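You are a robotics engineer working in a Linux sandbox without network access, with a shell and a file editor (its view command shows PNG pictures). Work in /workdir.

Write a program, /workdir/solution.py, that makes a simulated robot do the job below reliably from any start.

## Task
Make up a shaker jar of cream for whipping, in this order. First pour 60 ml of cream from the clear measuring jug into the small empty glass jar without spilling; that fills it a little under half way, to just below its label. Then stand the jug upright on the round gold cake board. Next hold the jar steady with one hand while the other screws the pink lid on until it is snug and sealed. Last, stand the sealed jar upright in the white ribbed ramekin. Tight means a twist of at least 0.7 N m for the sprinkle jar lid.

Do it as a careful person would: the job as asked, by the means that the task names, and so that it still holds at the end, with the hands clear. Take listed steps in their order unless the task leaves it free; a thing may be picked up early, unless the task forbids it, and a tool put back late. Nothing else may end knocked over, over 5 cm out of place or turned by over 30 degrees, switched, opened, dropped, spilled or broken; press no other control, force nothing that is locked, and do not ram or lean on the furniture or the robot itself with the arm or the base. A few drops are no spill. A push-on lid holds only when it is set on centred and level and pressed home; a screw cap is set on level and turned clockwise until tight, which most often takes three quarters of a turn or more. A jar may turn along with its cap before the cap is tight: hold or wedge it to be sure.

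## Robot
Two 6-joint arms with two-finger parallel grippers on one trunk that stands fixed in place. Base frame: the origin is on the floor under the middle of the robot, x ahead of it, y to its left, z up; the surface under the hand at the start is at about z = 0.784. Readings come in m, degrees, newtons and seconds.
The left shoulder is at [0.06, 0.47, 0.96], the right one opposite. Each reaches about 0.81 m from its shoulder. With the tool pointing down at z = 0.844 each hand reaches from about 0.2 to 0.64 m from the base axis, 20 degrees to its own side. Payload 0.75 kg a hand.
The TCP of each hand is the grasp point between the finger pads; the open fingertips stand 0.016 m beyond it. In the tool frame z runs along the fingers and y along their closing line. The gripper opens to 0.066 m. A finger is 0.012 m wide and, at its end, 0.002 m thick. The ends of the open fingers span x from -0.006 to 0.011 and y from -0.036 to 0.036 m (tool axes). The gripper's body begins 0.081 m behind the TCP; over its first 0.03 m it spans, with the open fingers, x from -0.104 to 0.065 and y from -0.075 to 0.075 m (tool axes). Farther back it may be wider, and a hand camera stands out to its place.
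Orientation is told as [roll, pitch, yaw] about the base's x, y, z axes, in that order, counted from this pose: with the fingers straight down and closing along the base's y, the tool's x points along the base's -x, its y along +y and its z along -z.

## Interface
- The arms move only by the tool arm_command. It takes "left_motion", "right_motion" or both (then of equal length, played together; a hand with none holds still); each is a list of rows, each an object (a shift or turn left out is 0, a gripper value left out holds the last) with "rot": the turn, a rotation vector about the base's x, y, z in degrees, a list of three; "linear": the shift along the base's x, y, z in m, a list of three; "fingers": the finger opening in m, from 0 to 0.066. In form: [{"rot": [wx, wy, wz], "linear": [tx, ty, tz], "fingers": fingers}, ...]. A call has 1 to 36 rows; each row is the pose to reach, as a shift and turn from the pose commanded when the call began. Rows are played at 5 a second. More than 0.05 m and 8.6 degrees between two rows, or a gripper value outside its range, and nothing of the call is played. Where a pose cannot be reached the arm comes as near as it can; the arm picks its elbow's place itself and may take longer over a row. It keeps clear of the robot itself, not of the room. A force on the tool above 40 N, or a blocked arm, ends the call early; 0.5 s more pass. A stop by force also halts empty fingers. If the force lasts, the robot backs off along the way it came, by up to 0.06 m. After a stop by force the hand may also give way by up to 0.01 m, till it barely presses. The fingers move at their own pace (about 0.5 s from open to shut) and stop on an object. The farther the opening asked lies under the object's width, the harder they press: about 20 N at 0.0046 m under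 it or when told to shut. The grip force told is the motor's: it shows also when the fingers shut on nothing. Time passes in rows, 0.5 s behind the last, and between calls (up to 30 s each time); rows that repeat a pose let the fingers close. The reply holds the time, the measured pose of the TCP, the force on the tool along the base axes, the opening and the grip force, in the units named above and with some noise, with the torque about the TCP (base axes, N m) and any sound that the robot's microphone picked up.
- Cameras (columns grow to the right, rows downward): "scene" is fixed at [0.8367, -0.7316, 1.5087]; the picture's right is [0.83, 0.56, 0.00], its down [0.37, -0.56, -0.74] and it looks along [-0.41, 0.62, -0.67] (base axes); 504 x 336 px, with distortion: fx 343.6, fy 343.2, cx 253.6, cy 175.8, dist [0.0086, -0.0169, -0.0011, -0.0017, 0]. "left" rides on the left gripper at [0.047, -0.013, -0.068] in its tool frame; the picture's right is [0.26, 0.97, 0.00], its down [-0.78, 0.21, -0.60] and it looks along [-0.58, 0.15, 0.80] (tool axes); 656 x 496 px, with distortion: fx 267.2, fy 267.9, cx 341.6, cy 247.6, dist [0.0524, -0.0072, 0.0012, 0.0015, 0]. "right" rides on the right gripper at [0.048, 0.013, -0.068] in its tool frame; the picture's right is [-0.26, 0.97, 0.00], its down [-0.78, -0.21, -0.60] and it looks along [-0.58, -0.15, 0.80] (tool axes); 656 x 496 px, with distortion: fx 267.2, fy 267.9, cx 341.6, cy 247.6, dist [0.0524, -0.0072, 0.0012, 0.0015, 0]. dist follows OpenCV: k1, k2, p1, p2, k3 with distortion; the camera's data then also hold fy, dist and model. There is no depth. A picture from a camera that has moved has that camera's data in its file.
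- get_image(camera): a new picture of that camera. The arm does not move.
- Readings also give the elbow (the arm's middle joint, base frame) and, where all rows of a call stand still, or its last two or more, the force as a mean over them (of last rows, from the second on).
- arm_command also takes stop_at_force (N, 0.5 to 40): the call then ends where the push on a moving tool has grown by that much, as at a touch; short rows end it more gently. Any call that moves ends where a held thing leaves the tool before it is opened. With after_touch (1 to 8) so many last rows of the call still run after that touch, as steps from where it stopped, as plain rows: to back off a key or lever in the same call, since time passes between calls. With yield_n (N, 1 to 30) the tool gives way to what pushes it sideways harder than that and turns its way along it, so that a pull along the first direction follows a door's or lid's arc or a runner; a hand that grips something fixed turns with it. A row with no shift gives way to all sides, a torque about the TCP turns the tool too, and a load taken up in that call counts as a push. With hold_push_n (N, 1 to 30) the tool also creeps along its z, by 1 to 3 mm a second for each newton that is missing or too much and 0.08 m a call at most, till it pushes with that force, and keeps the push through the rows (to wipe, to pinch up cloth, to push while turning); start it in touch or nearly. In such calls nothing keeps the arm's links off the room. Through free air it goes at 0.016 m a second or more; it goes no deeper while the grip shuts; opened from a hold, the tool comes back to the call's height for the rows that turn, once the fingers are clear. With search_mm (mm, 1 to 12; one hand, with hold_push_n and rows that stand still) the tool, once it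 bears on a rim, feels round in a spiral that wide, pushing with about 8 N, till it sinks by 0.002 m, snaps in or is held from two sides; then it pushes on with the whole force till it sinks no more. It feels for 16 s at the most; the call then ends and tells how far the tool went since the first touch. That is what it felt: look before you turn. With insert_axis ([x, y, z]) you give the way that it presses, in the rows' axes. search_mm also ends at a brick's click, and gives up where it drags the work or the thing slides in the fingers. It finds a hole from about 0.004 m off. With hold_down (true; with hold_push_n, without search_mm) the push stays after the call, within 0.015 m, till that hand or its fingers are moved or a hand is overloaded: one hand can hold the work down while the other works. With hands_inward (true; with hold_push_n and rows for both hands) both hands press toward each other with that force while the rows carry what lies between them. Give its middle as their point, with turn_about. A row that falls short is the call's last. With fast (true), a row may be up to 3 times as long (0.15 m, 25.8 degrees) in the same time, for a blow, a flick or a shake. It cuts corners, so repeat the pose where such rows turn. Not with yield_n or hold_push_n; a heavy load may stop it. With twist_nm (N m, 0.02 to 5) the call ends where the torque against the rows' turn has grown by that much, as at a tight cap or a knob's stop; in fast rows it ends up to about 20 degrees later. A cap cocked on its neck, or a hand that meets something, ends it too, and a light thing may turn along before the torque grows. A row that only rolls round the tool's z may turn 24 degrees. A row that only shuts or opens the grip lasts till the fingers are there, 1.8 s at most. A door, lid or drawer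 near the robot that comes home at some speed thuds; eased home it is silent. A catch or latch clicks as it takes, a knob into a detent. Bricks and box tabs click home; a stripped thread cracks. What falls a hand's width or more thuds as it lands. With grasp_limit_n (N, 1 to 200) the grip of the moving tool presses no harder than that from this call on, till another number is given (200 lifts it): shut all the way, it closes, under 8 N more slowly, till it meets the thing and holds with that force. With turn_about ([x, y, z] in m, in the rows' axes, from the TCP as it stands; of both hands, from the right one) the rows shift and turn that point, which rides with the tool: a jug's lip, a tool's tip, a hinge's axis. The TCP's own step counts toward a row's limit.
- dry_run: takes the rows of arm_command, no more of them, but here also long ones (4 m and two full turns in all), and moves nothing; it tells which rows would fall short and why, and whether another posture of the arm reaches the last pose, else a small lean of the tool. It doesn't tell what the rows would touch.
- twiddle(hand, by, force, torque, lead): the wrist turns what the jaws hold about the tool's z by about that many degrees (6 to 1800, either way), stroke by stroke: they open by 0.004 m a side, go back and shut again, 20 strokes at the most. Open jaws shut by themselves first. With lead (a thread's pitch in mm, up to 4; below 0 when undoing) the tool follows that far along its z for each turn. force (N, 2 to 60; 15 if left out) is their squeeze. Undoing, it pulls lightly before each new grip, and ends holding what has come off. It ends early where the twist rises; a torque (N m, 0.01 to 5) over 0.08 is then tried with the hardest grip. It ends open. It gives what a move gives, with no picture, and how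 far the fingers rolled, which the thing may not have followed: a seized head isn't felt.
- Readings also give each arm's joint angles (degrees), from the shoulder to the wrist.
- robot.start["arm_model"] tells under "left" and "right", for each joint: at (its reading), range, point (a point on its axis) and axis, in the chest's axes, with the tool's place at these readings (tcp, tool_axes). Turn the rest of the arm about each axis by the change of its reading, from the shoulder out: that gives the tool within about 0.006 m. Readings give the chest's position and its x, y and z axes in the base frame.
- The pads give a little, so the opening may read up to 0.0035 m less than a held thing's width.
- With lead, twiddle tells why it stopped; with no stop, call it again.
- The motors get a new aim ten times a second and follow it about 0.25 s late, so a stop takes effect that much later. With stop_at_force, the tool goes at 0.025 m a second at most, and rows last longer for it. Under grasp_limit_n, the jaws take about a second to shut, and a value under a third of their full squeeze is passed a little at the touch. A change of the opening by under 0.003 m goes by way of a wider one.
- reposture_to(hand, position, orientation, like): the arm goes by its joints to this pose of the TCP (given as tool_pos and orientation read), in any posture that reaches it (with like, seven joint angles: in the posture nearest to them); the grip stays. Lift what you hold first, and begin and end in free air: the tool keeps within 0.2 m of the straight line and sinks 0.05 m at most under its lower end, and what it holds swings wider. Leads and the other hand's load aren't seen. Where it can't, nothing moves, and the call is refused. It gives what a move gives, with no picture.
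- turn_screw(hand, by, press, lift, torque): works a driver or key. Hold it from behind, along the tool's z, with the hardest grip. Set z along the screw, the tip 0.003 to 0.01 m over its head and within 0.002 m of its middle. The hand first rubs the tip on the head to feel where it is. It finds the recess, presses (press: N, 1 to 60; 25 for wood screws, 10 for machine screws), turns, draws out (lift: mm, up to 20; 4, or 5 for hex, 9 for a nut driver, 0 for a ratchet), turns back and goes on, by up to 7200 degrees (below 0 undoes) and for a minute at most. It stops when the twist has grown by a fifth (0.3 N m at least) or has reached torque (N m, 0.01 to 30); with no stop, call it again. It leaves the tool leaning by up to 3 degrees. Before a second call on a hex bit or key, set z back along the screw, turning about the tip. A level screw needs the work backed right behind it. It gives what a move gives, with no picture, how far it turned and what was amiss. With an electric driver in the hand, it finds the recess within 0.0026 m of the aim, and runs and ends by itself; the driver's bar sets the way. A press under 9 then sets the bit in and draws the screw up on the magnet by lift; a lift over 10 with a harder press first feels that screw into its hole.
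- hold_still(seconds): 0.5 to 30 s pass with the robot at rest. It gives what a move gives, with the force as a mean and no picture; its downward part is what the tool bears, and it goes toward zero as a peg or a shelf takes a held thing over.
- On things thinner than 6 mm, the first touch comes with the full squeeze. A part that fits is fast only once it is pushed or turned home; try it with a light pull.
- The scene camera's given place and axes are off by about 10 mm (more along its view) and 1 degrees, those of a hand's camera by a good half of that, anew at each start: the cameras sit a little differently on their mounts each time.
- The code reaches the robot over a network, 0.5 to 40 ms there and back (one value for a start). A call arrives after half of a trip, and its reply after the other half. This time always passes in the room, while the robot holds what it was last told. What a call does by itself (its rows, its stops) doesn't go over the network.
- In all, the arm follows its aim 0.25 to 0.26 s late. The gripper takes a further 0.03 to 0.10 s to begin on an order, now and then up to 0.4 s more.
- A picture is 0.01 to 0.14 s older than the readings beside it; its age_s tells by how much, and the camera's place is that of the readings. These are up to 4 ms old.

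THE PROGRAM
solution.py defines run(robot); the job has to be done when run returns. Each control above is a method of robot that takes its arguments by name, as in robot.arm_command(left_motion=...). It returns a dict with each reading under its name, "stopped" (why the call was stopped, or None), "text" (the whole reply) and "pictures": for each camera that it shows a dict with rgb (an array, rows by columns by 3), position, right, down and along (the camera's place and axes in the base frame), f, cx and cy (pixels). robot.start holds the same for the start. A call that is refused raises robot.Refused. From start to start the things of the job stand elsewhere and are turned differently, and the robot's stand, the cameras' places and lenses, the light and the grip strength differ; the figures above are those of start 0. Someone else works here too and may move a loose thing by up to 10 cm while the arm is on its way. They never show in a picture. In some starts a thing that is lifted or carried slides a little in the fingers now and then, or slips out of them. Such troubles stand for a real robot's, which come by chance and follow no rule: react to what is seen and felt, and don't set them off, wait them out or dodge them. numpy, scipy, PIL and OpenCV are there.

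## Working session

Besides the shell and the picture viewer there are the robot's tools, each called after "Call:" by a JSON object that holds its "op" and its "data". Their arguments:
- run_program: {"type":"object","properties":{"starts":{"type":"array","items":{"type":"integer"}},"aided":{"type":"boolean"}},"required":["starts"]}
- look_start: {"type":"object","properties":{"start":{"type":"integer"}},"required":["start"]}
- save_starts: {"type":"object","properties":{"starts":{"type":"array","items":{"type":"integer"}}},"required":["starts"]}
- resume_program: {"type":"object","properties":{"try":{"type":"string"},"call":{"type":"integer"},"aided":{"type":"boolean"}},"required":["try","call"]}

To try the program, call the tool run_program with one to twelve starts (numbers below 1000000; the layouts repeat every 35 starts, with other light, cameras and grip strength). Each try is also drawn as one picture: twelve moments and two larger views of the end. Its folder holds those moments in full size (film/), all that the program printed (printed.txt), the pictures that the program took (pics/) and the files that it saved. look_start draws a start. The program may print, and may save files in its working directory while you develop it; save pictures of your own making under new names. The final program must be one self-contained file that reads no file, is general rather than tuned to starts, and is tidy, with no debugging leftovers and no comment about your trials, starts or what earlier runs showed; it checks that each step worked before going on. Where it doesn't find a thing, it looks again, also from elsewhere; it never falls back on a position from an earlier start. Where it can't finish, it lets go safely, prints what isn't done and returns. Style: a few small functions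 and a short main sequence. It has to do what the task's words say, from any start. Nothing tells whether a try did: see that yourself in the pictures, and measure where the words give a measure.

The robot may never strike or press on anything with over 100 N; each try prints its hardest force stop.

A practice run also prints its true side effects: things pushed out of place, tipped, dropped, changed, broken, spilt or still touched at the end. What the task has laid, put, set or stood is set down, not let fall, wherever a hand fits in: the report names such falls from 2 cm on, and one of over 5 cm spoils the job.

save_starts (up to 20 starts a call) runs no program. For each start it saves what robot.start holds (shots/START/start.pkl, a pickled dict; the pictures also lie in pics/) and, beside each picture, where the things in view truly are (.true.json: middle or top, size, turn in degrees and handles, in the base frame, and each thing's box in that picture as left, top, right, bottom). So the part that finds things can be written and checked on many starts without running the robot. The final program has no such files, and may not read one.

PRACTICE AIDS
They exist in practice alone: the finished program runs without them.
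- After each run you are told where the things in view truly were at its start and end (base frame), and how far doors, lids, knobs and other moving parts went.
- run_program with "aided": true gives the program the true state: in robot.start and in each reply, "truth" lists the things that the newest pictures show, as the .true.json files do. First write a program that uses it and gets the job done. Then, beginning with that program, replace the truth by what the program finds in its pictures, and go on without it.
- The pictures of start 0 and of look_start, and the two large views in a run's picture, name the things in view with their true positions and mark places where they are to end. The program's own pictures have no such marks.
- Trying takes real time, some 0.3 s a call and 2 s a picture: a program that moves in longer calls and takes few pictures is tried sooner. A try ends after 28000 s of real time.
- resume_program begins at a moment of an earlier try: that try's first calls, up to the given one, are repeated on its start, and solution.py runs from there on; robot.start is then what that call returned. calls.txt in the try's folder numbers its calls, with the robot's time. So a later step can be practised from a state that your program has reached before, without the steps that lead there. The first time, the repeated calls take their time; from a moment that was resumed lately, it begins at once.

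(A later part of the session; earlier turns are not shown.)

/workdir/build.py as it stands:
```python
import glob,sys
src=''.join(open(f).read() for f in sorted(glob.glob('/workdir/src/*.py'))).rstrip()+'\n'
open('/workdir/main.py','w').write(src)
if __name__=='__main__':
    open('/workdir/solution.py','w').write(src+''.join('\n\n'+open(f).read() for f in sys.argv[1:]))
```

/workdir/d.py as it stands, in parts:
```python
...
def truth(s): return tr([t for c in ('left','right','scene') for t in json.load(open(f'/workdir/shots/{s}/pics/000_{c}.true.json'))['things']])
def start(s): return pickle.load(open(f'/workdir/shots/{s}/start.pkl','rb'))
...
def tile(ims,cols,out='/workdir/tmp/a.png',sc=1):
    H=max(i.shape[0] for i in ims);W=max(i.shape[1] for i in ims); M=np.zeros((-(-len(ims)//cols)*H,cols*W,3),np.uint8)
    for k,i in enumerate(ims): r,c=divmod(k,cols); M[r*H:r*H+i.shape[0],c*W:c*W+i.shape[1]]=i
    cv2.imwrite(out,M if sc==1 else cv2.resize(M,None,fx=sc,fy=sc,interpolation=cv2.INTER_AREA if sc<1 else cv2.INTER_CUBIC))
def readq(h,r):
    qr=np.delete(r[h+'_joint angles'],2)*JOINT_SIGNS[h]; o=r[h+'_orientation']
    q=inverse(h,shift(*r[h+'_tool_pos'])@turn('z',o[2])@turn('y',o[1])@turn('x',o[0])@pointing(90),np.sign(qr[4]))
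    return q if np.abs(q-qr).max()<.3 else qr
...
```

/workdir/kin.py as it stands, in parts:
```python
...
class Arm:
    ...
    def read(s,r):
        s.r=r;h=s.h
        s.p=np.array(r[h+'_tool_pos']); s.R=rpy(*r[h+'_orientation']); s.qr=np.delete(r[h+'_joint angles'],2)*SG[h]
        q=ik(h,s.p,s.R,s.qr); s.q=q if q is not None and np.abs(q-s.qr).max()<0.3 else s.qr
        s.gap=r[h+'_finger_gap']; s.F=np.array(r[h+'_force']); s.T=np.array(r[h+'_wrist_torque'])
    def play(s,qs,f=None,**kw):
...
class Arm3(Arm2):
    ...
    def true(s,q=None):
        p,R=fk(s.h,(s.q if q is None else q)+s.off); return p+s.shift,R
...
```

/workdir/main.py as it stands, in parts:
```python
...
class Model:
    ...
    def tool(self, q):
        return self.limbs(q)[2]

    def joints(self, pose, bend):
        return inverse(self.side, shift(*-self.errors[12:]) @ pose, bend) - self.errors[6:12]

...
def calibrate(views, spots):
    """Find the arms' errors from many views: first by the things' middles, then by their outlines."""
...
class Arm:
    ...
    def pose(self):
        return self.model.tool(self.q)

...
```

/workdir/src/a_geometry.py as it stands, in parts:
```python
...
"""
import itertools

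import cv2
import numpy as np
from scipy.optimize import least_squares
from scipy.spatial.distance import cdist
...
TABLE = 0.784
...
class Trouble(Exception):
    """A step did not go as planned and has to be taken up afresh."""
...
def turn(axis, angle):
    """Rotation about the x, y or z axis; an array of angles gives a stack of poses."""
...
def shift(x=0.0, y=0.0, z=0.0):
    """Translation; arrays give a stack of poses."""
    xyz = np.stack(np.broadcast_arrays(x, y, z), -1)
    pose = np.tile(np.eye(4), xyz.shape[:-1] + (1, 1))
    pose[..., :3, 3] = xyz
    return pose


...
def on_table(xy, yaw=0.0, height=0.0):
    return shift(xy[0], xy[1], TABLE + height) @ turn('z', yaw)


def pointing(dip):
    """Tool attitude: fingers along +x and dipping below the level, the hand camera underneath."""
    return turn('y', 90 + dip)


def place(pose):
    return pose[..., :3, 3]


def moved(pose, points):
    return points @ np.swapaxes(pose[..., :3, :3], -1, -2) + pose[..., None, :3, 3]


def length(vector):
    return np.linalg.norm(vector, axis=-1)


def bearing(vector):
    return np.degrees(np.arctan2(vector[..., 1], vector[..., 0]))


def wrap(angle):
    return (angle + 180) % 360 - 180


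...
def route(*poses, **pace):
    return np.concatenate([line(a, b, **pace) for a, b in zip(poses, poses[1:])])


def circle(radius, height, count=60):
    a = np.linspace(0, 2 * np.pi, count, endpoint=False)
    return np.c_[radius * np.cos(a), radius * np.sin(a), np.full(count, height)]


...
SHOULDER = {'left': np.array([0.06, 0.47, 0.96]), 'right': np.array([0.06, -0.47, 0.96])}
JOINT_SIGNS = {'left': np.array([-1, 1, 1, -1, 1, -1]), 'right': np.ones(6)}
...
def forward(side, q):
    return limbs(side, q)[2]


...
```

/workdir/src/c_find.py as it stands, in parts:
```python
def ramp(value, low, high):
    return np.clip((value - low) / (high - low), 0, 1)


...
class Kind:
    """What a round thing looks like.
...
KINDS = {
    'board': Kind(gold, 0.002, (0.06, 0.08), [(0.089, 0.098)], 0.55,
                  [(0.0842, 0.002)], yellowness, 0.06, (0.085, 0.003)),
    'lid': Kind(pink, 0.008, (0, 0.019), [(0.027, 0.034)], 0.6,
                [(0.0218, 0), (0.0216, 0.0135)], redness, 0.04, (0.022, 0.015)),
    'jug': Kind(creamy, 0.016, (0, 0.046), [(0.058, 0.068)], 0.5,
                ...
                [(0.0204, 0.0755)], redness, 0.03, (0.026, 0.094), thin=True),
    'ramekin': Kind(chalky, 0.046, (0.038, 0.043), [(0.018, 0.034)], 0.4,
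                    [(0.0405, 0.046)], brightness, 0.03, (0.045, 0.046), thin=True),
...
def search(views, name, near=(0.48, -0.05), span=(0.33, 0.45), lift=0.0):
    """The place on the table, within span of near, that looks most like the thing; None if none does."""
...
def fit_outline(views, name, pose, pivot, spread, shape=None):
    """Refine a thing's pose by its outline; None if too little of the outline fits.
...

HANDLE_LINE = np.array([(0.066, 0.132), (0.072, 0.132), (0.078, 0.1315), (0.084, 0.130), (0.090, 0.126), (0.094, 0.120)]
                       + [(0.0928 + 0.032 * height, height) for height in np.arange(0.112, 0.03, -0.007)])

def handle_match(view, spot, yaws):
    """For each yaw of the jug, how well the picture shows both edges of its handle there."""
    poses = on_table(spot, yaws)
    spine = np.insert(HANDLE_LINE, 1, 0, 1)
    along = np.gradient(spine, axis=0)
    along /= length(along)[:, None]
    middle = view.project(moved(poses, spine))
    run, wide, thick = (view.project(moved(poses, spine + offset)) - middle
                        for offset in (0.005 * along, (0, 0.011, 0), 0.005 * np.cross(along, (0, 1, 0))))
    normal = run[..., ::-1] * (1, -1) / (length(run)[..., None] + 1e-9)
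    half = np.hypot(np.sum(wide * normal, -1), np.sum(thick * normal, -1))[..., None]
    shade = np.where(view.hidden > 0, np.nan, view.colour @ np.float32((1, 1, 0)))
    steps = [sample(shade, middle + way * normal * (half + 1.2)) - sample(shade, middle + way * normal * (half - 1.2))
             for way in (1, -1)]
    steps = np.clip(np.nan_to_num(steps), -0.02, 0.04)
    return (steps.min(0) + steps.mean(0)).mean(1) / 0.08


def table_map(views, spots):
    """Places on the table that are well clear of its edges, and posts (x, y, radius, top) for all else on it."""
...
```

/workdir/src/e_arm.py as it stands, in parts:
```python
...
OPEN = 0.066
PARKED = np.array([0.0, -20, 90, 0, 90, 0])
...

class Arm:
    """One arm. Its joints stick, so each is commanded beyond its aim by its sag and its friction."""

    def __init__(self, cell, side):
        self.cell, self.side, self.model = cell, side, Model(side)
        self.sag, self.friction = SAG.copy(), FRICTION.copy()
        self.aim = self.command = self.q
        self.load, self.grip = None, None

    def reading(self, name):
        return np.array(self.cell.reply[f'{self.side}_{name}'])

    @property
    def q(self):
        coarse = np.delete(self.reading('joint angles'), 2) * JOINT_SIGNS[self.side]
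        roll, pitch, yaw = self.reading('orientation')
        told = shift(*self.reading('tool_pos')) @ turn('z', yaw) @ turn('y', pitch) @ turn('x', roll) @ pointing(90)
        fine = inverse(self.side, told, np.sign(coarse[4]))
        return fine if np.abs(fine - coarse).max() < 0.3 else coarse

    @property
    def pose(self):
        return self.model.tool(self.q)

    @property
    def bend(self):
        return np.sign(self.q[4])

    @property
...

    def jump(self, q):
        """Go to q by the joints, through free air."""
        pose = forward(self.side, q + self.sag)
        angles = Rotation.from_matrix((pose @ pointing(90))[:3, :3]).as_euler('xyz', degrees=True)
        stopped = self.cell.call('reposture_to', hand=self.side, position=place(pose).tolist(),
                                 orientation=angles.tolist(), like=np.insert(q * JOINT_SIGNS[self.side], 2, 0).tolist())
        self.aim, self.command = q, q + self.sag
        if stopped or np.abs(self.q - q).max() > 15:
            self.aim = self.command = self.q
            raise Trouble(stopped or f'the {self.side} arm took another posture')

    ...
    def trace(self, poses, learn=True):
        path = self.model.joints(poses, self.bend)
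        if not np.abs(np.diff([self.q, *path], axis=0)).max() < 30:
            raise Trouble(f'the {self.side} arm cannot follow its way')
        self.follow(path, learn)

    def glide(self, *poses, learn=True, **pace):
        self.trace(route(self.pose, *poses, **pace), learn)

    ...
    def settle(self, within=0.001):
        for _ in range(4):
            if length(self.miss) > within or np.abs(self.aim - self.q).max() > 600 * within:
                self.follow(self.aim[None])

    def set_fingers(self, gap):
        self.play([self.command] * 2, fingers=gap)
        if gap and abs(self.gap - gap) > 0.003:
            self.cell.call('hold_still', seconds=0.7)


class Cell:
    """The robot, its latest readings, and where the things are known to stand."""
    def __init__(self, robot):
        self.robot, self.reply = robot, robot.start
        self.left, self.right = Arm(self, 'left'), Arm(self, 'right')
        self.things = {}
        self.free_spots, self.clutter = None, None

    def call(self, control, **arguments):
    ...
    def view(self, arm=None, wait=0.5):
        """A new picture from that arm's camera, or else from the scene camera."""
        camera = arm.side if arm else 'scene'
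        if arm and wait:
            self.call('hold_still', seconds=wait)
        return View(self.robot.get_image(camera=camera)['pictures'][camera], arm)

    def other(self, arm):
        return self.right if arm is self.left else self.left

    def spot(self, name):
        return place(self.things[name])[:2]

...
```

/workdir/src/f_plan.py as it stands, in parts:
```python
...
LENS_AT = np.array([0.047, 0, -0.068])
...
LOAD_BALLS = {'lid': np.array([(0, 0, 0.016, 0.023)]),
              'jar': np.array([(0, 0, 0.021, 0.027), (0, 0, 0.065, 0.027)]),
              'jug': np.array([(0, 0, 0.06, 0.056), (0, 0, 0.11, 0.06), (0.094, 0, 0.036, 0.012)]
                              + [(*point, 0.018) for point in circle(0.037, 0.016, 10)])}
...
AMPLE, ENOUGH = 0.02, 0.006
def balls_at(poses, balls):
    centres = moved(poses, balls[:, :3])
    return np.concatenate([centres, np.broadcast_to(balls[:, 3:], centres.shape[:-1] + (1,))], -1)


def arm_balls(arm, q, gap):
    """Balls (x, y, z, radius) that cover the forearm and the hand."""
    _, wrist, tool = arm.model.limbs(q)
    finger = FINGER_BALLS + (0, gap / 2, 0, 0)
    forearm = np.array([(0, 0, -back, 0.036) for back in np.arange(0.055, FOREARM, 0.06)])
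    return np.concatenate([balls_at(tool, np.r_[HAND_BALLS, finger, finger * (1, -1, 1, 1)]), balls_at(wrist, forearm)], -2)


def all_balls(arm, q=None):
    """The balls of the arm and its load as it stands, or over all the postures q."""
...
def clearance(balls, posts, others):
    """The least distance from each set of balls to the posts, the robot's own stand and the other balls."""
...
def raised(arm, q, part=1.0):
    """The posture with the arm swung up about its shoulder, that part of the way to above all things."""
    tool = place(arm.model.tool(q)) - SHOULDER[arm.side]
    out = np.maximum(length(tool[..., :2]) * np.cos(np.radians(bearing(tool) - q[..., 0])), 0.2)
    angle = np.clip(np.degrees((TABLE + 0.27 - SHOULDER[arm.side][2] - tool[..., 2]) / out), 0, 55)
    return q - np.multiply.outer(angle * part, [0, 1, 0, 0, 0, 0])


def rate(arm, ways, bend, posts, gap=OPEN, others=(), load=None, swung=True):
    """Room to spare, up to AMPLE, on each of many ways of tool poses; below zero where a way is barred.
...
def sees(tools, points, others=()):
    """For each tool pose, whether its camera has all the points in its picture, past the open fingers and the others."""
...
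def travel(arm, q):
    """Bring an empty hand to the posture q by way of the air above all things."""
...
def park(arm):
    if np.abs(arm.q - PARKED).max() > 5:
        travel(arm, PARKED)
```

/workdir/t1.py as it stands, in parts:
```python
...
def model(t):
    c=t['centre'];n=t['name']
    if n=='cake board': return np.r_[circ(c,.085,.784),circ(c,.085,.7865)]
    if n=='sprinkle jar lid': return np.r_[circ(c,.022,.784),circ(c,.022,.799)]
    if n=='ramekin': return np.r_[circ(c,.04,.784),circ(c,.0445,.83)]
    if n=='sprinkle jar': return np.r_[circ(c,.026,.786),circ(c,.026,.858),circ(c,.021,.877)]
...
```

View /workdir/tmp/a.png

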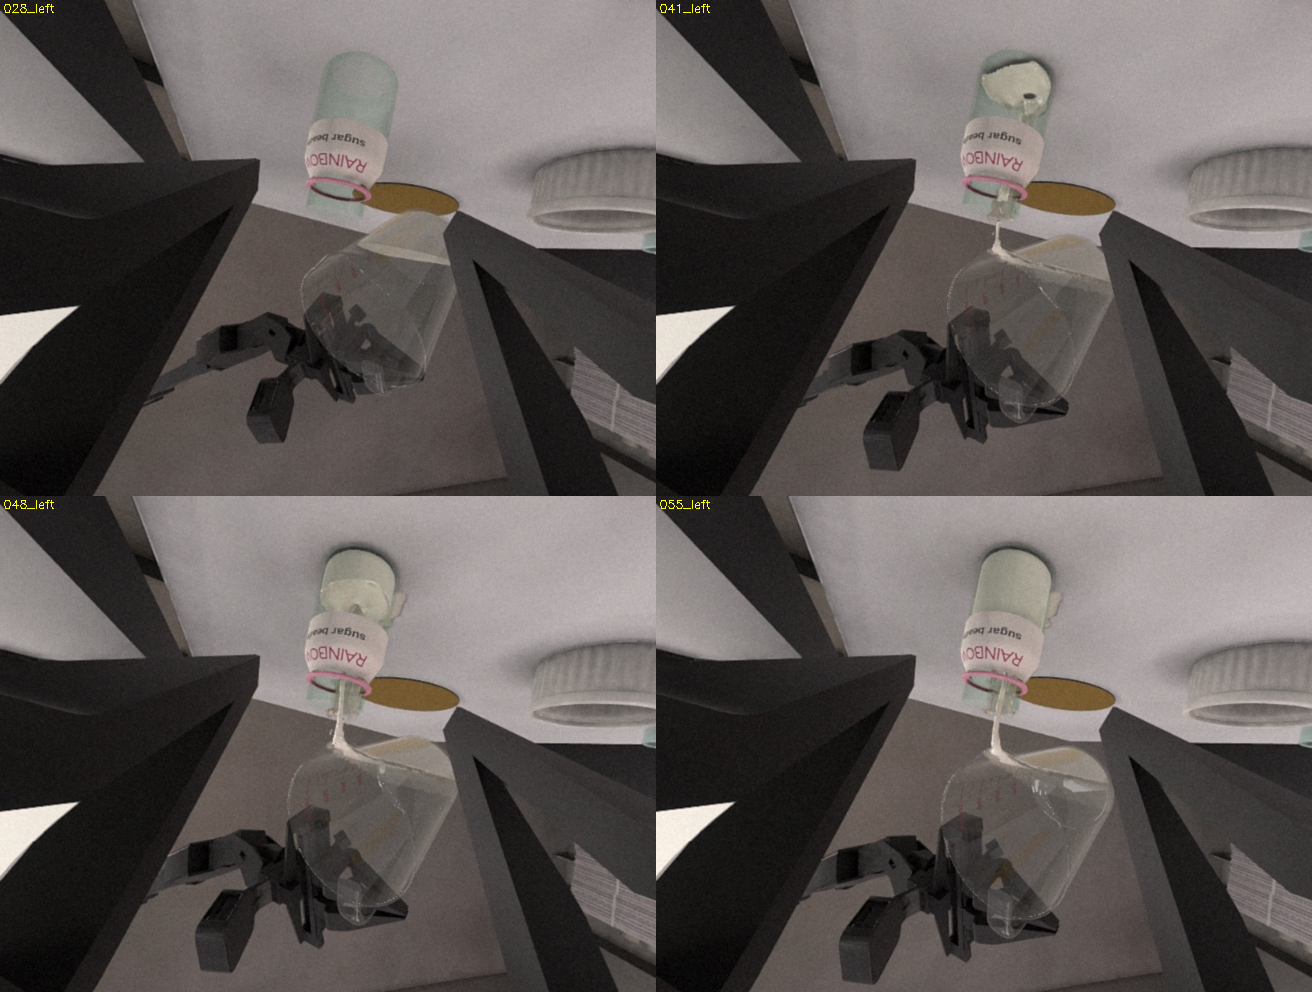

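```bash
cd /workdir && python - <<'E'
import re
p='src/c_find.py'; s=open(p).read()
s=s.replace("""    'ramekin': Kind(chalky""","""    'shaker': Kind(pink, 0.088, (0, 0.019), [(0.029, 0.036)], 0.55,
                   [(0.0214, 0.0748), (0.0216, 0.095)], redness, 0.04, (0.026, 0.098)),
    'ramekin': Kind(chalky""")
s=s.replace("""HANDLE_LINE =""","""JUG_FLOOR, JUG_BRIM = circle(0.0485, 0.003, 90), circle(0.058, 0.145, 90)


def cream_points(volume, pose):
    \"\"\"The corners of that volume of cream in a jug with that pose, in the jug's axes.\"\"\"
    rise, out = np.meshgrid(np.arange(0.5, 60) / 60, np.sqrt(np.arange(0.5, 12) / 12))
    wall = JUG_FLOOR + rise[..., None, None] * (JUG_BRIM - JUG_FLOOR)
    heights = (wall * np.stack([out, out, np.ones_like(out)], -1)[:, :, None]) @ pose[2, :3]
    shares = np.pi * length(wall[..., :2])**2 * 0.142 / heights.size
    level = brentq(lambda z: np.sum(shares * ramp(z - heights, -0.0012, 0.0012)) - volume, -0.2, 0.2)
    wet = (level - JUG_FLOOR @ pose[2, :3]) / np.maximum((JUG_BRIM - JUG_FLOOR) @ pose[2, :3], 1e-3)
    return np.r_[JUG_FLOOR[wet > 0], (JUG_FLOOR + np.minimum(wet, 1)[:, None] * (JUG_BRIM - JUG_FLOOR))[wet > 0]]


HANDLE_LINE =""")
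open(p,'w').write(s)
p='src/a_geometry.py'; s=open(p).read()
s=s.replace("import itertools\n","import itertools\nfrom collections import namedtuple\nfrom functools import partial\n").replace("import least_squares","import brentq, least_squares")
s=s.replace("""def pointing(dip):""","""def lifted(pose, height):
    \"\"\"The pose moved straight up or down to that height above the table.\"\"\"
    return shift(z=TABLE + height - pose[..., 2, 3]) @ pose


def pointing(dip):""")
open(p,'w').write(s)
E
python - <<'E'
from d import *
for v in (200,205,210,140,150):
    print(v,cream_points(v*1e-6,np.eye(4))[:,2].max())
for t in (50,55,58,60,62,64,65,66,68,70,72):
    print(t,[cream_points(v*1e-6,turn('y',-t))[:,2].max().round(4) for v in (205,145)])
E
```

```text
200 0.029096659206874525
205 0.029734039497925756
210 0.03037141978897673
140 0.02147937113439331
150 0.022748194624829923
50 [np.float64(0.0883), np.float64(0.0765)]
55 [np.float64(0.0983), np.float64(0.0852)]
58 [np.float64(0.1054), np.float64(0.0914)]
60 [np.float64(0.1106), np.float64(0.096)]
62 [np.float64(0.1165), np.float64(0.1011)]
64 [np.float64(0.123), np.float64(0.1069)]
65 [np.float64(0.1266), np.float64(0.1101)]
66 [np.float64(0.1305), np.float64(0.1135)]
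68 [np.float64(0.1392), np.float64(0.1211)]
70 [np.float64(0.145), np.float64(0.13)]
72 [np.float64(0.145), np.float64(0.1407)]
```

```bash
cd /workdir && cat > src/g_look.py <<'E'
# ---------------------------------------------------------------- looking

SLIDING = np.array([0, 0, 0, 0.01, 0.01, 0])
LANDMARKS = ('board', 'lid', 'jug')


def tour(arm, spots, count):
    """Views of the spots from postures high above the table that are as unlike each other as can be."""
    cell = arm.cell
    q = cell.dice.uniform([10, -25, 35, -90, 25, -170], [70, 40, 130, 90, 115, 170], (30000, 6))
    q[:, 0] *= JOINT_SIGNS[arm.side][0]
    x, _, z = place(forward(arm.side, q)).T
    q = q[(x > 0.2) & (z > TABLE + 0.27) & (z < TABLE + 0.44)]
    shown = sum(sees(arm.model.tool(q), np.array([(*spot, TABLE)])) for spot in spots)
    shown = shown * (clearance(arm_balls(arm, q, OPEN), cell.posts(), all_balls(cell.other(arm))) > 0.04)
    q = q[shown == shown.max()]
    chosen = [q[0]]
    while len(chosen) < count:
        chosen.append(q[cdist(q, chosen, 'seuclidean', V=q.var(0) + 1).min(1).argmax()])
    views = []
    while chosen:
        travel(arm, chosen.pop(np.abs(chosen - arm.q).max(1).argmin()))
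        views.append(cell.view(arm))
    park(arm)
    return views


def locate(cell, name, views, span=0.14):
    """The thing's pose, if the views show it standing within span of where it was."""
    known = cell.things.get(name, on_table((0.45, -0.05)))
    spot = search(views, name, place(known)[:2], span)
    if spot is None:
        return None
    pose = on_table(spot, bearing(known[:2, 0]), cell.floor(name, spot))
    return fit_outline(views, name, pose, pose, SLIDING, cell.shape(name))


def take_stock(cell, views):
    """Find all the things that are not in a hand, and the free parts of the table."""
    for name in cell.names:
        if not cell.holder(name):
            spans = (0.14, 0.36) if name in cell.things else (0.36,)
            pose = next((pose for span in spans if (pose := locate(cell, name, views, span)) is not None), None)
            if pose is None:
                raise Trouble(f'the {name} is not to be seen')
            if name == 'jug':
                yaws = np.arange(-180, 180, 0.5)
                yaw = yaws[np.argmax(sum(handle_match(view, pose @ turn('z', yaws)) for view in views))]
                pose = pose @ turn('z', yaw)
            cell.things[name] = pose
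    cell.free_spots, cell.clutter = table_map(views, {name: cell.spot(name) for name in cell.things})


def survey(cell):
    """Look at the table from many sides, calibrate the arms by what they show, and find the things."""
    scene = cell.view()
    spots = {name: spot for name in LANDMARKS if (spot := search([scene], name)) is not None}
    for arm in cell.arms:
        arm.jump(PARKED)
    views = [view for arm in cell.arms for view in tour(arm, [(0.45, -0.05), *spots.values()], 11)]
    for name in set(LANDMARKS) - set(spots):
        found = [spot for view in views if (spot := search([view], name)) is not None]
        if not found:
            raise Trouble(f'the {name} is not to be seen')
        spots[name] = np.median(found, 0)
    if max(calibrate(views, spots).values()) > 0.7:
        raise Trouble('the views do not agree with each other')
    cell.calibrated = True
    take_stock(cell, views)


def look_around(cell):
    if not cell.calibrated:
        return survey(cell)
    eyes = [arm for arm in cell.arms if not arm.load]
    take_stock(cell, [view for arm in eyes for view in tour(arm, [*map(cell.spot, cell.things)], 6 // len(eyes))])


def lookouts(point, distances=(0.2, 0.26, 0.33), dips=(65, 52, 40)):
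    """Tool poses all round the point with the camera turned to it, the better ones first."""
    distance, dip, roll, yaw = np.array([*itertools.product(distances, dips, (0, 180), range(0, 360, 15))]).T
    sight = shift(*point) @ turn('z', yaw) @ pointing(dip) @ turn('z', roll)
    return sight @ shift(z=-distance) @ turn('y', 25) @ shift(*-LENS_AT)


def choose_lookout(eye, tools, points, others):
    """A posture, from those tool poses, in which the eye is clear of all and sees the points; None if there is none."""
    posts = eye.cell.posts()
    aside = posts[cdist(posts[:, :2], points[:, :2]).min(1) > posts[:, 2] + 0.02]
    screens = [(x, y, TABLE + top - radius * part, radius) for x, y, radius, top in aside for part in (0.7, 1.7)]
    tools = tools[sees(tools, points, np.array([*others, *screens]))]
    q = np.concatenate([eye.model.joints(tools, bend) for bend in (1, -1)])
    room = np.concatenate([rate(eye, tools[:, None], bend, posts, others=others) for bend in (1, -1)])
    merit = room - np.tile(np.linspace(0, 0.008, len(tools)), 2) - 2e-5 * np.abs(q - eye.q).max(1)
    return q[np.argmax(np.where(room > ENOUGH, merit, -1))] if (room > ENOUGH).any() else None


def watch(eye, name, pose, others):
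    """Bring the eye to where it sees the thing at that pose, out of the way of the balls others."""
    kind = KINDS[name]
    points = moved(pose, circle(0.7 * kind.radius, kind.height, 4))
    q = choose_lookout(eye, lookouts(points.mean(0)), points, others)
    if q is None:
        raise Trouble(f'no view of the {name}')
    travel(eye, q)


def confirm(cell, name, eye):
    """Make sure that the thing still stands where it is known to."""
    pose = locate(cell, name, [cell.view(eye)])
    if pose is None or length(place(pose)[:2] - cell.spot(name)) > 0.005:
        raise Trouble(f'the {name} is not where it was')


E
cat > src/h_move.py <<'E'
# ---------------------------------------------------------------- picking and placing

Plan = namedtuple('Plan', 'name arm bend grip start height goal')

STAND_OFF = shift(z=np.array([-0.068, -0.034, 0]))
HANDLE_GRIPS = [shift(0.0955, 0, 0.095) @ turn('z', side) @ pointing(5) @ shift(z=0.013) for side in (90, -90)]
HANDLE_TOP_GRIPS = [shift(0.077, 0, 0.124) @ turn('z', side) @ pointing(90) for side in (0, 180)]
JAR_GRIPS = [shift(z=0.047) @ pointing(dip) @ shift(z=-0.003) for dip in (30, 48)]
LID_GRIPS = [shift(z=0.009) @ pointing(dip) @ shift(z=-0.009) for dip in (90, 65, 48)]
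SHAKER_GRIPS = [shift(z=0.0875) @ pointing(dip) @ shift(z=-0.006) for dip in (90, 70, 50, 35)]


def opening(name):
    return 0.034 if name == 'jug' else OPEN


def any_way_round(poses):
    return (np.reshape(poses, (-1, 1, 4, 4)) @ turn('z', np.arange(0, 360, 15))).reshape(-1, 4, 4)


def load_room(cell, name, poses, without=()):
    return clearance(balls_at(poses, LOAD_BALLS[name]), cell.posts([name, *without]), ())


def carry_way(plan, **pace):
    return route(lifted(plan.start, plan.height), lifted(plan.goal, plan.height), **pace) @ plan.grip


def plans(cell, name, arms, grips, goals, others=()):
    """Ways to take the thing to one of the goals, the roomiest and shortest first.

    A goal is a pose to set it down at, or a row of poses for it to pass through.
    """
    holder, posts, gap = cell.holder(name), cell.posts([name]), opening(name)
    starts = cell.things[name][None] if holder or name == 'jug' else any_way_round(cell.things[name])
    ends = goals if goals.ndim == 3 else goals[:, 0]
    effort = (3e-5 * np.abs(wrap(bearing(ends[:, :2, 0]) - bearing(starts[:, None, :2, 0])))
              + 0.02 * length(place(ends) - place(starts[0])))
    options = []
    for arm, bend, grip in [(holder, holder.bend, holder.grip)] if holder else itertools.product(arms, (1, -1), grips):
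        take = np.full(1, AMPLE) if holder else rate(arm, (starts @ grip)[:, None] @ STAND_OFF, bend, posts, gap, others)
        if take.max() > ENOUGH:
            ways = (goals @ grip)[:, None] @ STAND_OFF if goals.ndim == 3 else goals @ grip
            room = np.minimum.outer(take, rate(arm, ways, bend, posts, gap, others, swung=goals.ndim == 3))
            roll = np.subtract.outer(*(arm.model.joints(poses @ grip, bend)[:, 5] for poses in (starts, ends)))
            merit = np.where(room > ENOUGH, room - effort - 2e-5 * np.abs(roll) - 1e-5 * len(options), -1)
            options += [(merit[i, j], Plan(name, arm, bend, grip, starts[i], 0, ends[j]))
                        for j, i in enumerate(merit.argmax(0)) if merit[i, j] > -1]
    for _, plan in sorted(options, key=lambda option: -option[0])[:400]:
        lowest = max(plan.start[2, 3] - TABLE, plan.goal[2, 3] - TABLE, 0.018)
        load = balls_at(np.linalg.inv(plan.grip), LOAD_BALLS[name])
        for height in sorted({max(height, lowest) for height in (0, 0.04, 0.075, 0.12)}):
            way = carry_way(plan._replace(height=height), step=0.025, swing=8)
            if rate(plan.arm, way[None], plan.bend, posts, gap, others, load, swung=False)[0] > ENOUGH:
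                yield plan._replace(height=height)
                break


def best(choices, what):
    choice = next(choices, None)
    if choice is None:
        raise Trouble(f'no way to {what}')
    return choice


def swept(arm, tools, bend):
    return all_balls(arm, arm.model.joints(tools, bend))


def grasp(arm, name, tool, bend, eye):
    """Close the hand on the thing at that tool pose, while the eye checks that the thing stays put."""
    cell, way = arm.cell, tool @ STAND_OFF
    q = arm.model.joints(way, bend)
    arm.set_fingers(opening(name))
    if eye is not arm:
        park(arm)
        watch(eye, name, cell.things[name], all_balls(arm, [*q, *(raised(arm, q[0], part) for part in (0.3, 0.6, 1))]))
    travel(arm, q[0])
    arm.settle(0.002)
    confirm(cell, name, eye)
    arm.glide(way[1])
    arm.settle()
    confirm(cell, name, eye)
    arm.glide(tool, step=0.006, learn=False)
    arm.set_fingers(0)
    if not arm.grips(name):
        raise Trouble(f'the fingers missed the {name}')


def pick_up(cell, plan, eye):
    arm = plan.arm
    grasp(arm, plan.name, plan.start @ plan.grip, plan.bend, eye)
    arm.load, arm.grip, arm.bare_sag = plan.name, plan.grip, arm.sag
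    arm.glide(lifted(plan.start, 0.018) @ arm.grip, step=0.004)
    arm.settle(0.002)
    inspect(arm, eye)


def inspect(arm, *eyes):
    """See how the load sits in the hand."""
    cell, name = arm.cell, arm.load
    views = [cell.view(eye) for eye in eyes]
    pose = fit_outline(views, name, arm.load_pose, arm.pose, IN_HAND[name], cell.shape(name))
    if pose is None or not arm.grips(name):
        raise Trouble(f'the {name} is not as it should be in the hand')
    arm.grip = np.linalg.inv(pose) @ arm.pose


IN_HAND = {'jug': np.array([1.5, 3, 4, 0.003, 0.001, 0.002]), 'jar': np.array([0, 0, 0, 0.004, 0.002, 0.004]),
           'lid': np.array([0, 0, 0, 0.004, 0.002, 0.004]), 'shaker': np.array([0, 0, 0, 0.004, 0.002, 0.004])}


def carry(plan):
    arm = plan.arm
    arm.trace(route(arm.load_pose, lifted(arm.load_pose, plan.height), lifted(plan.goal, plan.height)) @ arm.grip)


def put_down(arm, goal):
    name = arm.load
    arm.glide(shift(z=0.008) @ goal @ arm.grip, step=0.006)
    arm.settle(0.002)
    arm.sag = arm.bare_sag
    arm.glide(shift(z=-0.003) @ goal @ arm.grip, step=0.002, learn=False)
    arm.cell.things[name] = goal
    let_go(arm, opening(name))


def let_go(arm, gap):
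    arm.set_fingers(gap)
    arm.load = None
    arm.glide(arm.pose @ STAND_OFF[0], learn=False)


def transfer(cell, plan, onto=None):
    """Pick the thing up, unless it is held already, and set it down at the plan's goal."""
    arm, eye = plan.arm, cell.other(plan.arm)
    if not arm.load:
        pick_up(cell, plan, eye)
    tools = np.concatenate([carry_way(plan, step=0.04, swing=15), plan.goal @ plan.grip @ STAND_OFF])
    watch(eye, onto or plan.name, cell.things[onto] if onto else plan.goal, swept(arm, tools, plan.bend))
    if onto:
        confirm(cell, onto, eye)
    carry(plan)
    inspect(arm, eye)
    if onto:
        confirm(cell, onto, eye)
    put_down(arm, plan.goal)
    confirm(cell, plan.name, eye)
    park(eye)
    park(arm)


def make_room(cell, name, grips, choices, what):
    """The best of the choices for a job; if there is none, first shift the thing to where there is one."""
    if next(choices(), None) is None:
        here = cell.things[name]
        spots = np.array([lifted(here, 0), *(on_table(spot) for spot in cell.free_spots)])
        spots = spots[length(place(spots) - place(here)) < 0.3]
        goals = any_way_round(spots)

        def helps(plan):
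            with cell.supposing(name, plan.goal):
                return next(choices(), None) is not None

        transfer(cell, best(filter(helps, plans(cell, name, cell.arms, grips, goals[load_room(cell, name, goals) > 0.04])), what))
    return best(choices(), what)


E
python - <<'E'
p='/workdir/src/e_arm.py'; s=open(p).read()
s=s.replace("""        self.load, self.grip = None, None
""","""        self.load, self.grip, self.bare_sag = None, None, None
""")
s=s.replace("""    def jump(self, q):""","""    @property
    def load_pose(self):
        return self.pose @ np.linalg.inv(self.grip)

    def grips(self, name):
        least, most = GRIPPED[name]
        return least < self.gap < most

    def jump(self, q):""")
s=s.replace("""

class Arm:""","""
GRIPPED = {'jug': (0.0015, 0.024), 'jar': (0.044, 0.056), 'lid': (0.036, 0.047), 'shaker': (0.036, 0.047)}


class Arm:""",1).replace("0.33])\n\nGRIPPED","0.33])\nGRIPPED")
s=s.replace("""        self.left, self.right = Arm(self, 'left'), Arm(self, 'right')
        self.things = {}
        self.free_spots, self.clutter = None, None
""","""        self.arms = self.left, self.right = Arm(self, 'left'), Arm(self, 'right')
        self.names, self.things = ['board', 'ramekin', 'jug', 'jar', 'lid'], {}
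        self.free_spots, self.clutter = [], [(0.5, 0, 1, 0.16)]
        self.calibrated, self.cream_left = False, 207e-6
        self.dice = np.random.default_rng(0)
""")
s=s.replace("""    def spot(self, name):""","""    def holder(self, name):
        return next((arm for arm in self.arms if arm.load == name), None)

    def shape(self, name):
        return partial(cream_points, self.cream_left) if name == 'jug' else None

    def floor(self, name, spot):
        \"\"\"The height of what the thing stands on at that spot.\"\"\"
        base, radius, height = ('ramekin', 0.03, 0.011) if name == 'shaker' else ('board', 0.06, 0.002)
        return height if name != base and length(spot - self.spot(base)) < radius else 0.0

    @contextmanager
    def supposing(self, name, pose):
        \"\"\"Lets a job be planned as if the thing stood at that pose.\"\"\"
        real, loads = self.things[name], [arm.load for arm in self.arms]
        self.things[name], self.left.load, self.right.load = pose, None, None
        yield
        self.things[name], self.left.load, self.right.load = real, *loads

    def spot(self, name):""")
open(p,'w').write(s)
p='/workdir/src/a_geometry.py'; s=open(p).read()
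s=s.replace("from functools","from contextlib import contextmanager\nfrom functools")
open(p,'w').write(s)
p='/workdir/src/c_find.py'; s=open(p).read()
s=s.replace('''def handle_match(view, spot, yaws):
    """For each yaw of the jug, how well the picture shows both edges of its handle there."""
    poses = on_table(spot, yaws)
''','''def handle_match(view, poses):
    """For each pose of the jug, how well the picture shows both edges of its handle there."""
''')
open(p,'w').write(s)
p='/workdir/src/f_plan.py'; s=open(p).read()
s=s.replace("""              'jar': np.array([(0, 0, 0.021, 0.027), (0, 0, 0.065, 0.027)]),
""","""              **dict.fromkeys(('jar', 'shaker'), np.array([(0, 0, 0.021, 0.027), (0, 0, 0.065, 0.027)])),
""")
open(p,'w').write(s)
E
cat > fake.py <<'E'
from d import *
class Fake:
    class Refused(Exception): pass
    def __init__(s):
        s.q={h:PARKED.copy() for h in('left','right')}; s.gap={h:.066 for h in s.q}; s.start=s.rep()
    def rep(s):
        r={'stopped':None,'text':''}
        for h,q in s.q.items():
            p=forward(h,q); r[h+'_tool_pos']=place(p); r[h+'_orientation']=Rotation.from_matrix((p@pointing(90))[:3,:3]).as_euler('xyz',degrees=True)
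            r[h+'_joint angles']=np.insert(q*JOINT_SIGNS[h],2,0); r[h+'_finger_gap']=s.gap[h]
        return r
def fakecell(s,rng=None):
    t=truth(s); c=Cell(Fake()); ap=[x for cam in('left','right','scene') for x in json.load(open(f'/workdir/shots/{s}/pics/000_{cam}.true.json'))['things'] if 'apron' in x['name'] ]
    rad={'board':.085,'ramekin':.045,'jug':.075,'jar':.026,'lid':.022,'cup':.022}
    if 'cup' not in t: t['cup']=(t['board']+t['ramekin'])/2+(.08,.03)
    if rng is not None:
        n=rng.choice(['jug','jar','lid','ramekin','board'])
        for k in range(100):
            a=rng.uniform(0,6.3); p=t[n]+rng.uniform(.03,.1)*np.array([np.cos(a),np.sin(a)])
            if p[0]>.2+rad[n] and all(length(p-t[m])>rad[n]+rad[m]+.02 for m in rad if m!=n): t[n]=p; break
        t['yaw']=rng.uniform(-180,180)
    for n in c.names: c.things[n]=on_table(t[n],t['yaw'] if n=='jug' else 0)
    c.clutter=np.array([(*t['cup'],.027,.06)]+[(*a['centre'][:2],.15,.1) for a in ap[:1]])
    c.free_spots=np.array([(x,y) for x in np.arange(.255,.8,.03) for y in np.arange(-.42,.4,.03)]); c.calibrated=True
    return c
E
cat > t8.py <<'E'
from fake import *
# which jug yaws can be side-gripped, by jug place
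for s in range(0,35,2):
    c=fakecell(s); sp=c.spot('jug'); b=bearing(sp-SHOULDER['right'][:2]); Y=np.arange(-180,180,7.5)
    print(s,sp.round(2),round(length(sp-SHOULDER['right'][:2]),2))
    for lab,arm,G in (('A',c.right,HANDLE_GRIPS[:1]),('B',c.right,HANDLE_GRIPS[1:]),('L',c.left,HANDLE_GRIPS),('T',c.right,HANDLE_TOP_GRIPS)):
        r=np.array([[rate(arm,(on_table(sp,Y+b)@g)[:,None]@STAND_OFF,bend,c.posts(['jug']),.034) for bend in(1,-1)] for g in G]).max(0)>ENOUGH
        print('   ',lab,''.join('.+-#'[int(a)+2*int(m)] for a,m in r.T))
E
python t8.py
```

```text
0 [ 0.34 -0.24] 0.36
    A .............---######++++......................
    B +++....................++++#####..........----#+
    L .........................#................#.....
    T ++++++++++++++++++++++++++++++++++++++++++++++++
2 [ 0.28 -0.13] 0.41
    A ...........----#######++........................
    B +++........................................-###+
    L ...............####-.............##.............
    T ++++++++++++++++++++++++++++++++++++++++++++++++
4 [ 0.3  -0.35] 0.27
    A ..............---#####++++++....................
    B .....................+..+++####...............--
    L ................................................
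    T ++++++++++++++++++++++++++++++++++++++++++++++++
6 [ 0.28 -0.1 ] 0.43
    A ........-.-----#######++........................
    B +++........................................-###+
    L ................................................
    T ++++++++++++++++++++++++++++++++++++++++++++++++
8 [ 0.28 -0.14] 0.4
    A ............---#######+++.......................
    B +++........................................--##+
    L ................###.............................
    T ++++++++++++++++++++++++++++++++++++++++++++++++
10 [ 0.29 -0.37] 0.25
    A ..............----####++++++....................
    B ......................+++++###.................-
    L ................................................
    T ++++++++++++++++++++++++++++++++++++++++++++++++
12 [ 0.29 -0.29] 0.3
    A ..............---#####+++++.....................
    B .++++..................++++##...............----
    L ................................................
    T ++++++++++++++++++++++++++++++++++++++++++++++++
14 [ 0.3  -0.19] 0.38
    A .............--#######++++......................
    B +++....................++++#..............----#+
    L ...................##--#####........######......
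    T ++++++++++++++++++++++++++++++++++++++++++++++++
16 [ 0.41 -0.24] 0.41
    A ++###---...----#######++......................++
    B +++........................#######----...---###+
    L ................................................
    T ++++++++++++++++++++++++++++++++++++++++++++++++
18 [ 0.39 -0.19] 0.43
    A ++###----------#######++......................++
    B +++.............................##----------###+
    L ...........................................##-#.
    T ++++++++++++++++++++++++++++++++++++++++++++++++
20 [ 0.34 -0.22] 0.37
    A .............---######++++......................
    B +++.......................................----#+
    L ...........................................#-...
    T ++++++++++++++++++++++++++++++++++++++++++++++++
22 [ 0.28 -0.25] 0.31
    A ..............---#####+++++.....................
    B ++++.........................................---
    L ................................................
    T ++++++++++++++++++++++++++++++++++++++++++++++++
24 [ 0.41 -0.25] 0.41
    A ++###---...----#######++......................++
    B +++......................++#######----...---###+
    L ................................................
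    T ++++++++++++++++++++++++++++++++++++++++++++++++
26 [ 0.28 -0.21] 0.34
    A .............---######+++++.....................
    B ++++..................++++..................---#
    L ......................####............#.........
    T ++++++++++++++++++++++++++++++++++++++++++++++++
28 [ 0.26 -0.28] 0.28
    A ..............---#####++++++....................
    B .....................+++++....................--
    L ................................................
    T ++++++++++++++++++++++++++++++++++++++++++++++++
30 [ 0.34 -0.15] 0.43
    A ......---.-----#######++........................
    B +++........................###..........----###+
    L ...........................###..........###-....
    T ++++++++++++++++++++++++++++++++++++++++++++++++
32 [ 0.35 -0.36] 0.31
    A ..............---#####+++++..................+++
    B .+++.....................++#####--..........----
    L ................................................
    T ++++++++++++++++++++++++++++++++++++++++++++++++
34 [ 0.38 -0.12] 0.47
    A ++####--------########.........................+
    B ++..............................###--------####+
    L #.........................................##--##
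    T ++++++++++++++++++++++++++++++++++++++++++++++++
```

```bash
cd /workdir && cat > src/i_pour.py <<'E'
# ---------------------------------------------------------------- pouring

LIP = np.array([-0.0705, 0, 0.145])
PORTION = 60e-6
FILL_LEVEL = 0.0365
READY_TILT, BRINK_TILT, LAST_TILT = 54, 61, 77


def pouring(jar, heading, tilt):
    """The jug's pose when it is tilted toward the heading, with its lip nearing the jar's mouth as the tilt grows."""
    back = np.interp(tilt, (0, 45, BRINK_TILT), (0.045, 0.012, 0.001))
    height = np.interp(tilt, (0, 20, 40, READY_TILT, BRINK_TILT), (0.172, 0.16, 0.13, 0.118, 0.106))
    lip = shift(*place(jar)) @ turn('z', heading) @ shift(-back, 0, height)
    return lip @ turn('y', tilt) @ turn('z', 180) @ shift(*-LIP)


def level_lookouts(jar):
    """Tool poses that put the camera level with the cream in the filled jar."""
    distance, dip, yaw = np.array([*itertools.product((0.15, 0.18, 0.22), (30, 42, 18, 50), range(0, 360, 10))]).T
    return shift(*place(jar)) @ turn('z', yaw) @ shift(-distance, 0, 0.042) @ pointing(dip) @ shift(*-LENS_AT)


def pour_plans(cell):
    """Ways to bring the jug to the jar, each with the left arm's postures for watching the jug and the level."""
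    jar = cell.things['jar']
    ways = pouring(jar, np.arange(0, 360, 10)[:, None], np.array([0, 20, 40, READY_TILT, BRINK_TILT, LAST_TILT]))
    for plan in plans(cell, 'jug', [cell.right], HANDLE_GRIPS, ways[load_room(cell, 'jug', ways, ['jar']).min(1) > 0.01]):
        heading = bearing(-plan.goal[:2, 0])
        others = np.concatenate([swept(plan.arm, pouring(jar, heading, np.arange(0, 80, 11)) @ plan.grip, plan.bend),
                                 *balls_at(pouring(jar, heading, np.arange(0, 80, 11)), LOAD_BALLS['jug'])])
        ready = pouring(jar, heading, READY_TILT)
        points = np.array([place(jar) + 0.075 * UP, *moved(ready, np.array([(-0.05, 0, 0.05), (0, 0, 0)]))])
        screens = swept(plan.arm, ready @ plan.grip, plan.bend)
        high = choose_lookout(cell.left, lookouts(points[:2].mean(0)), points, others, screens)
        low = choose_lookout(cell.left, level_lookouts(jar), moved(jar, circle(0.02, 0.02, 4)), others, screens)
        if high is not None and low is not None:
            yield plan, high, low


E
cat > src/j_screw.py <<'E'
# ---------------------------------------------------------------- screwing the lid on

HOLD_GRIP = shift(z=0.054) @ pointing(12) @ shift(z=-0.003)
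STROKE_START, STROKE = 45, 110
LID_HOVER = 0.115


def screw_plans(cell):
    """Ways to bring the lid over the jar, each with the right hand's tool pose and wrist bend for holding the jar."""
    jar, options = cell.things['jar'], []
    sides = any_way_round(shift(*place(jar)))
    for bend in (1, -1):
        room = rate(cell.right, (sides @ HOLD_GRIP)[:, None] @ STAND_OFF, bend, cell.posts(['jar']))
        options += [(room[i], sides[i], bend) for i in np.flatnonzero(room > ENOUGH)]
    found = []
    for room, side, bend in options:
        stroke = side @ shift(z=np.array([LID_HOVER, 0.11, 0.11])) @ turn('z', STROKE_START - STROKE * np.arange(3) / 2)
        holder = swept(cell.right, side @ HOLD_GRIP, bend) - (0, 0, 0, 0.012)
        for plan in itertools.islice(plans(cell, 'lid', [cell.left], LID_GRIPS[:1], stroke[None], holder), 1):
            found.append((plan._replace(room=min(room, plan.room)), side @ HOLD_GRIP, bend))
    yield from sorted(found, key=lambda choice: -choice[0].room)


E
python - <<'E'
p='/workdir/src/h_move.py'; s=open(p).read()
s=s.replace("start height goal')","start height goal room')").replace("starts[i], 0, ends[j]))","starts[i], 0, ends[j], room[i, j]))")
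open(p,'w').write(s)
p='/workdir/src/g_look.py'; s=open(p).read()
s=s.replace('''def choose_lookout(eye, tools, points, others):
    """A posture, from those tool poses, in which the eye is clear of all and sees the points; None if there is none."""''','''def choose_lookout(eye, tools, points, others, screens):
    """A posture, from those tool poses, that is clear of the others and shows the points past the screens, or None."""''')
s=s.replace("""    screens = [(x, y, TABLE + top - radius * part, radius) for x, y, radius, top in aside for part in (0.7, 1.7)]
    tools = tools[sees(tools, points, np.array([*others, *screens]))]""","""    things = [(x, y, TABLE + top - radius * part, radius) for x, y, radius, top in aside for part in (0.7, 1.7)]
    tools = tools[sees(tools, points, np.array([*screens, *things]))]""")
s=s.replace("""def watch(eye, name, pose, others):
    \"\"\"Bring the eye to where it sees the thing at that pose, out of the way of the balls others.\"\"\"""","""def watch(eye, name, pose, others, screens):
    \"\"\"Bring the eye to where it sees the thing at that pose past the screens, out of the way of the others.\"\"\"""").replace("points, others)\n    if q is None","points, others, screens)\n    if q is None")
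open(p,'w').write(s)
E
cat > t9.py <<'E'
from fake import *
for s in range(35):
    c=fakecell(s); t0=time.time()
    p=next(pour_plans(c),None); t1=time.time()
    with c.supposing('jug',c.things['board']@turn('z',-60)): q=next(screw_plans(c),None)
    t2=time.time()
    with c.supposing('jug',on_table(c.spot('jug'),bearing(c.spot('jug')-SHOULDER['right'][:2])-55)): p2=next(pour_plans(c),None)
    f=lambda p: p and f"bend {p[0].bend} grip {'AB'[int(p[0].grip[1,2]<0)]} head {bearing(-p[0].goal[:2,0]):.0f} h {p[0].height:.3f} room {p[0].room:.3f}"
    print(s,c.spot('jar').round(2),'pour:',f(p),'| turned:',f(p2),'| screw:',q and f"hold {bearing(q[1][:2,2]):.0f} bend {q[2]} room {q[0].room:.3f}",f'{t1-t0:.1f} {t2-t1:.1f} {time.time()-t2:.1f}')
E
python t9.py
```

```text
0 [ 0.54 -0.04] pour: bend -1 grip B head -20 h 0.027 room 0.007 | turned: bend -1 grip A head 120 h 0.027 room 0.020 | screw: None 0.5 0.0 0.1
1 [0.33 0.04] pour: bend -1 grip B head -50 h 0.120 room 0.010 | turned: bend -1 grip A head 150 h 0.027 room 0.020 | screw: None 0.1 0.0 0.2
2 [0.23 0.11] pour: None | turned: bend -1 grip A head 140 h 0.027 room 0.020 | screw: None 0.0 0.0 0.2
3 [0.27 0.02] pour: None | turned: bend -1 grip A head 150 h 0.027 room 0.020 | screw: None 0.0 0.0 0.2
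4 [ 0.32 -0.03] pour: None | turned: bend -1 grip A head 130 h 0.027 room 0.018 | screw: None 0.0 0.0 0.2
5 [0.41 0.04] pour: bend -1 grip A head 150 h 0.027 room 0.010 | turned: bend -1 grip A head 140 h 0.027 room 0.020 | screw: None 0.2 0.1 0.2
6 [0.34 0.07] pour: bend -1 grip A head 150 h 0.027 room 0.020 | turned: bend -1 grip A head 150 h 0.027 room 0.020 | screw: None 0.2 0.0 0.2
7 [0.28 0.02] pour: None | turned: bend -1 grip A head 110 h 0.027 room 0.020 | screw: None 0.0 0.0 0.2
8 [0.23 0.03] pour: None | turned: bend -1 grip A head 160 h 0.027 room 0.020 | screw: None 0.0 0.0 0.2
9 [ 0.45 -0.15] pour: None | turned: bend -1 grip A head 120 h 0.027 room 0.020 | screw: None 0.0 0.1 0.1
10 [ 0.42 -0.12] pour: None | turned: bend -1 grip A head 120 h 0.027 room 0.018 | screw: None 0.0 0.1 0.1
11 [0.31 0.07] pour: bend -1 grip A head 160 h 0.027 room 0.020 | turned: bend -1 grip A head 160 h 0.027 room 0.020 | screw: None 0.2 0.0 0.2
12 [ 0.45 -0.16] pour: bend 1 grip B head 40 h 0.027 room 0.008 | turned: bend -1 grip A head 120 h 0.027 room 0.019 | screw: None 0.1 0.0 0.1
13 [0.27 0.  ] pour: None | turned: bend -1 grip A head 150 h 0.027 room 0.020 | screw: None 0.0 0.0 0.2
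14 [0.32 0.16] pour: None | turned: bend -1 grip A head 140 h 0.027 room 0.020 | screw: None 0.0 0.0 0.2
15 [ 0.28 -0.06] pour: None | turned: bend -1 grip A head 150 h 0.027 room 0.020 | screw: None 0.0 0.0 0.2
16 [ 0.42 -0.01] pour: bend 1 grip A head 70 h 0.027 room 0.018 | turned: bend -1 grip A head 140 h 0.027 room 0.020 | screw: None 0.1 0.1 0.1
17 [0.36 0.08] pour: bend -1 grip B head 40 h 0.027 room 0.016 | turned: bend -1 grip A head 150 h 0.027 room 0.020 | screw: None 0.2 0.1 0.2
18 [ 0.4  -0.03] pour: bend -1 grip B head 20 h 0.027 room 0.020 | turned: bend -1 grip A head 140 h 0.027 room 0.020 | screw: None 0.1 0.1 0.1
19 [0.29 0.06] pour: None | turned: bend -1 grip A head 130 h 0.027 room 0.020 | screw: None 0.0 0.0 0.2
20 [ 0.3  -0.03] pour: None | turned: bend -1 grip A head 150 h 0.027 room 0.020 | screw: None 0.0 0.0 0.2
21 [ 0.52 -0.08] pour: None | turned: bend -1 grip A head 130 h 0.027 room 0.020 | screw: None 0.0 0.1 0.1
22 [ 0.28 -0.06] pour: bend -1 grip A head 150 h 0.027 room 0.016 | turned: bend -1 grip A head 140 h 0.027 room 0.020 | screw: None 0.2 0.0 0.2
23 [0.56 0.06] pour: None | turned: bend -1 grip A head 110 h 0.027 room 0.020 | screw: None 0.0 0.0 0.1
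24 [0.61 0.06] pour: None | turned: None | screw: None 0.0 0.0 0.0
25 [0.34 0.16] pour: None | turned: bend -1 grip A head 140 h 0.027 room 0.020 | screw: None 0.0 0.0 0.2
26 [0.37 0.02] pour: None | turned: bend -1 grip A head 140 h 0.027 room 0.020 | screw: None 0.0 0.0 0.2
27 [0.32 0.08] pour: bend -1 grip A head 150 h 0.027 room 0.020 | turned: bend -1 grip A head 150 h 0.027 room 0.020 | screw: None 0.2 0.0 0.2
28 [ 0.52 -0.1 ] pour: bend -1 grip A head 110 h 0.027 room 0.018 | turned: bend -1 grip A head 120 h 0.027 room 0.019 | screw: None 0.1 0.1 0.1
29 [0.44 0.11] pour: bend -1 grip A head 110 h 0.027 room 0.020 | turned: bend -1 grip A head 110 h 0.027 room 0.020 | screw: None 0.1 0.0 0.1
30 [0.37 0.05] pour: bend 1 grip B head 40 h 0.027 room 0.014 | turned: bend -1 grip A head 150 h 0.027 room 0.020 | screw: None 0.2 0.1 0.2
31 [ 0.27 -0.06] pour: None | turned: bend -1 grip A head 140 h 0.027 room 0.020 | screw: None 0.0 0.0 0.2
32 [ 0.37 -0.07] pour: None | turned: bend -1 grip A head 120 h 0.027 room 0.020 | screw: None 0.0 0.1 0.1
33 [ 0.24 -0.1 ] pour: bend -1 grip A head 140 h 0.027 room 0.014 | turned: bend -1 grip A head 160 h 0.027 room 0.020 | screw: None 0.1 0.0 0.1
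34 [0.39 0.03] pour: bend -1 grip B head 20 h 0.027 room 0.017 | turned: bend -1 grip A head 150 h 0.027 room 0.020 | screw: None 0.2 0.1 0.2
```

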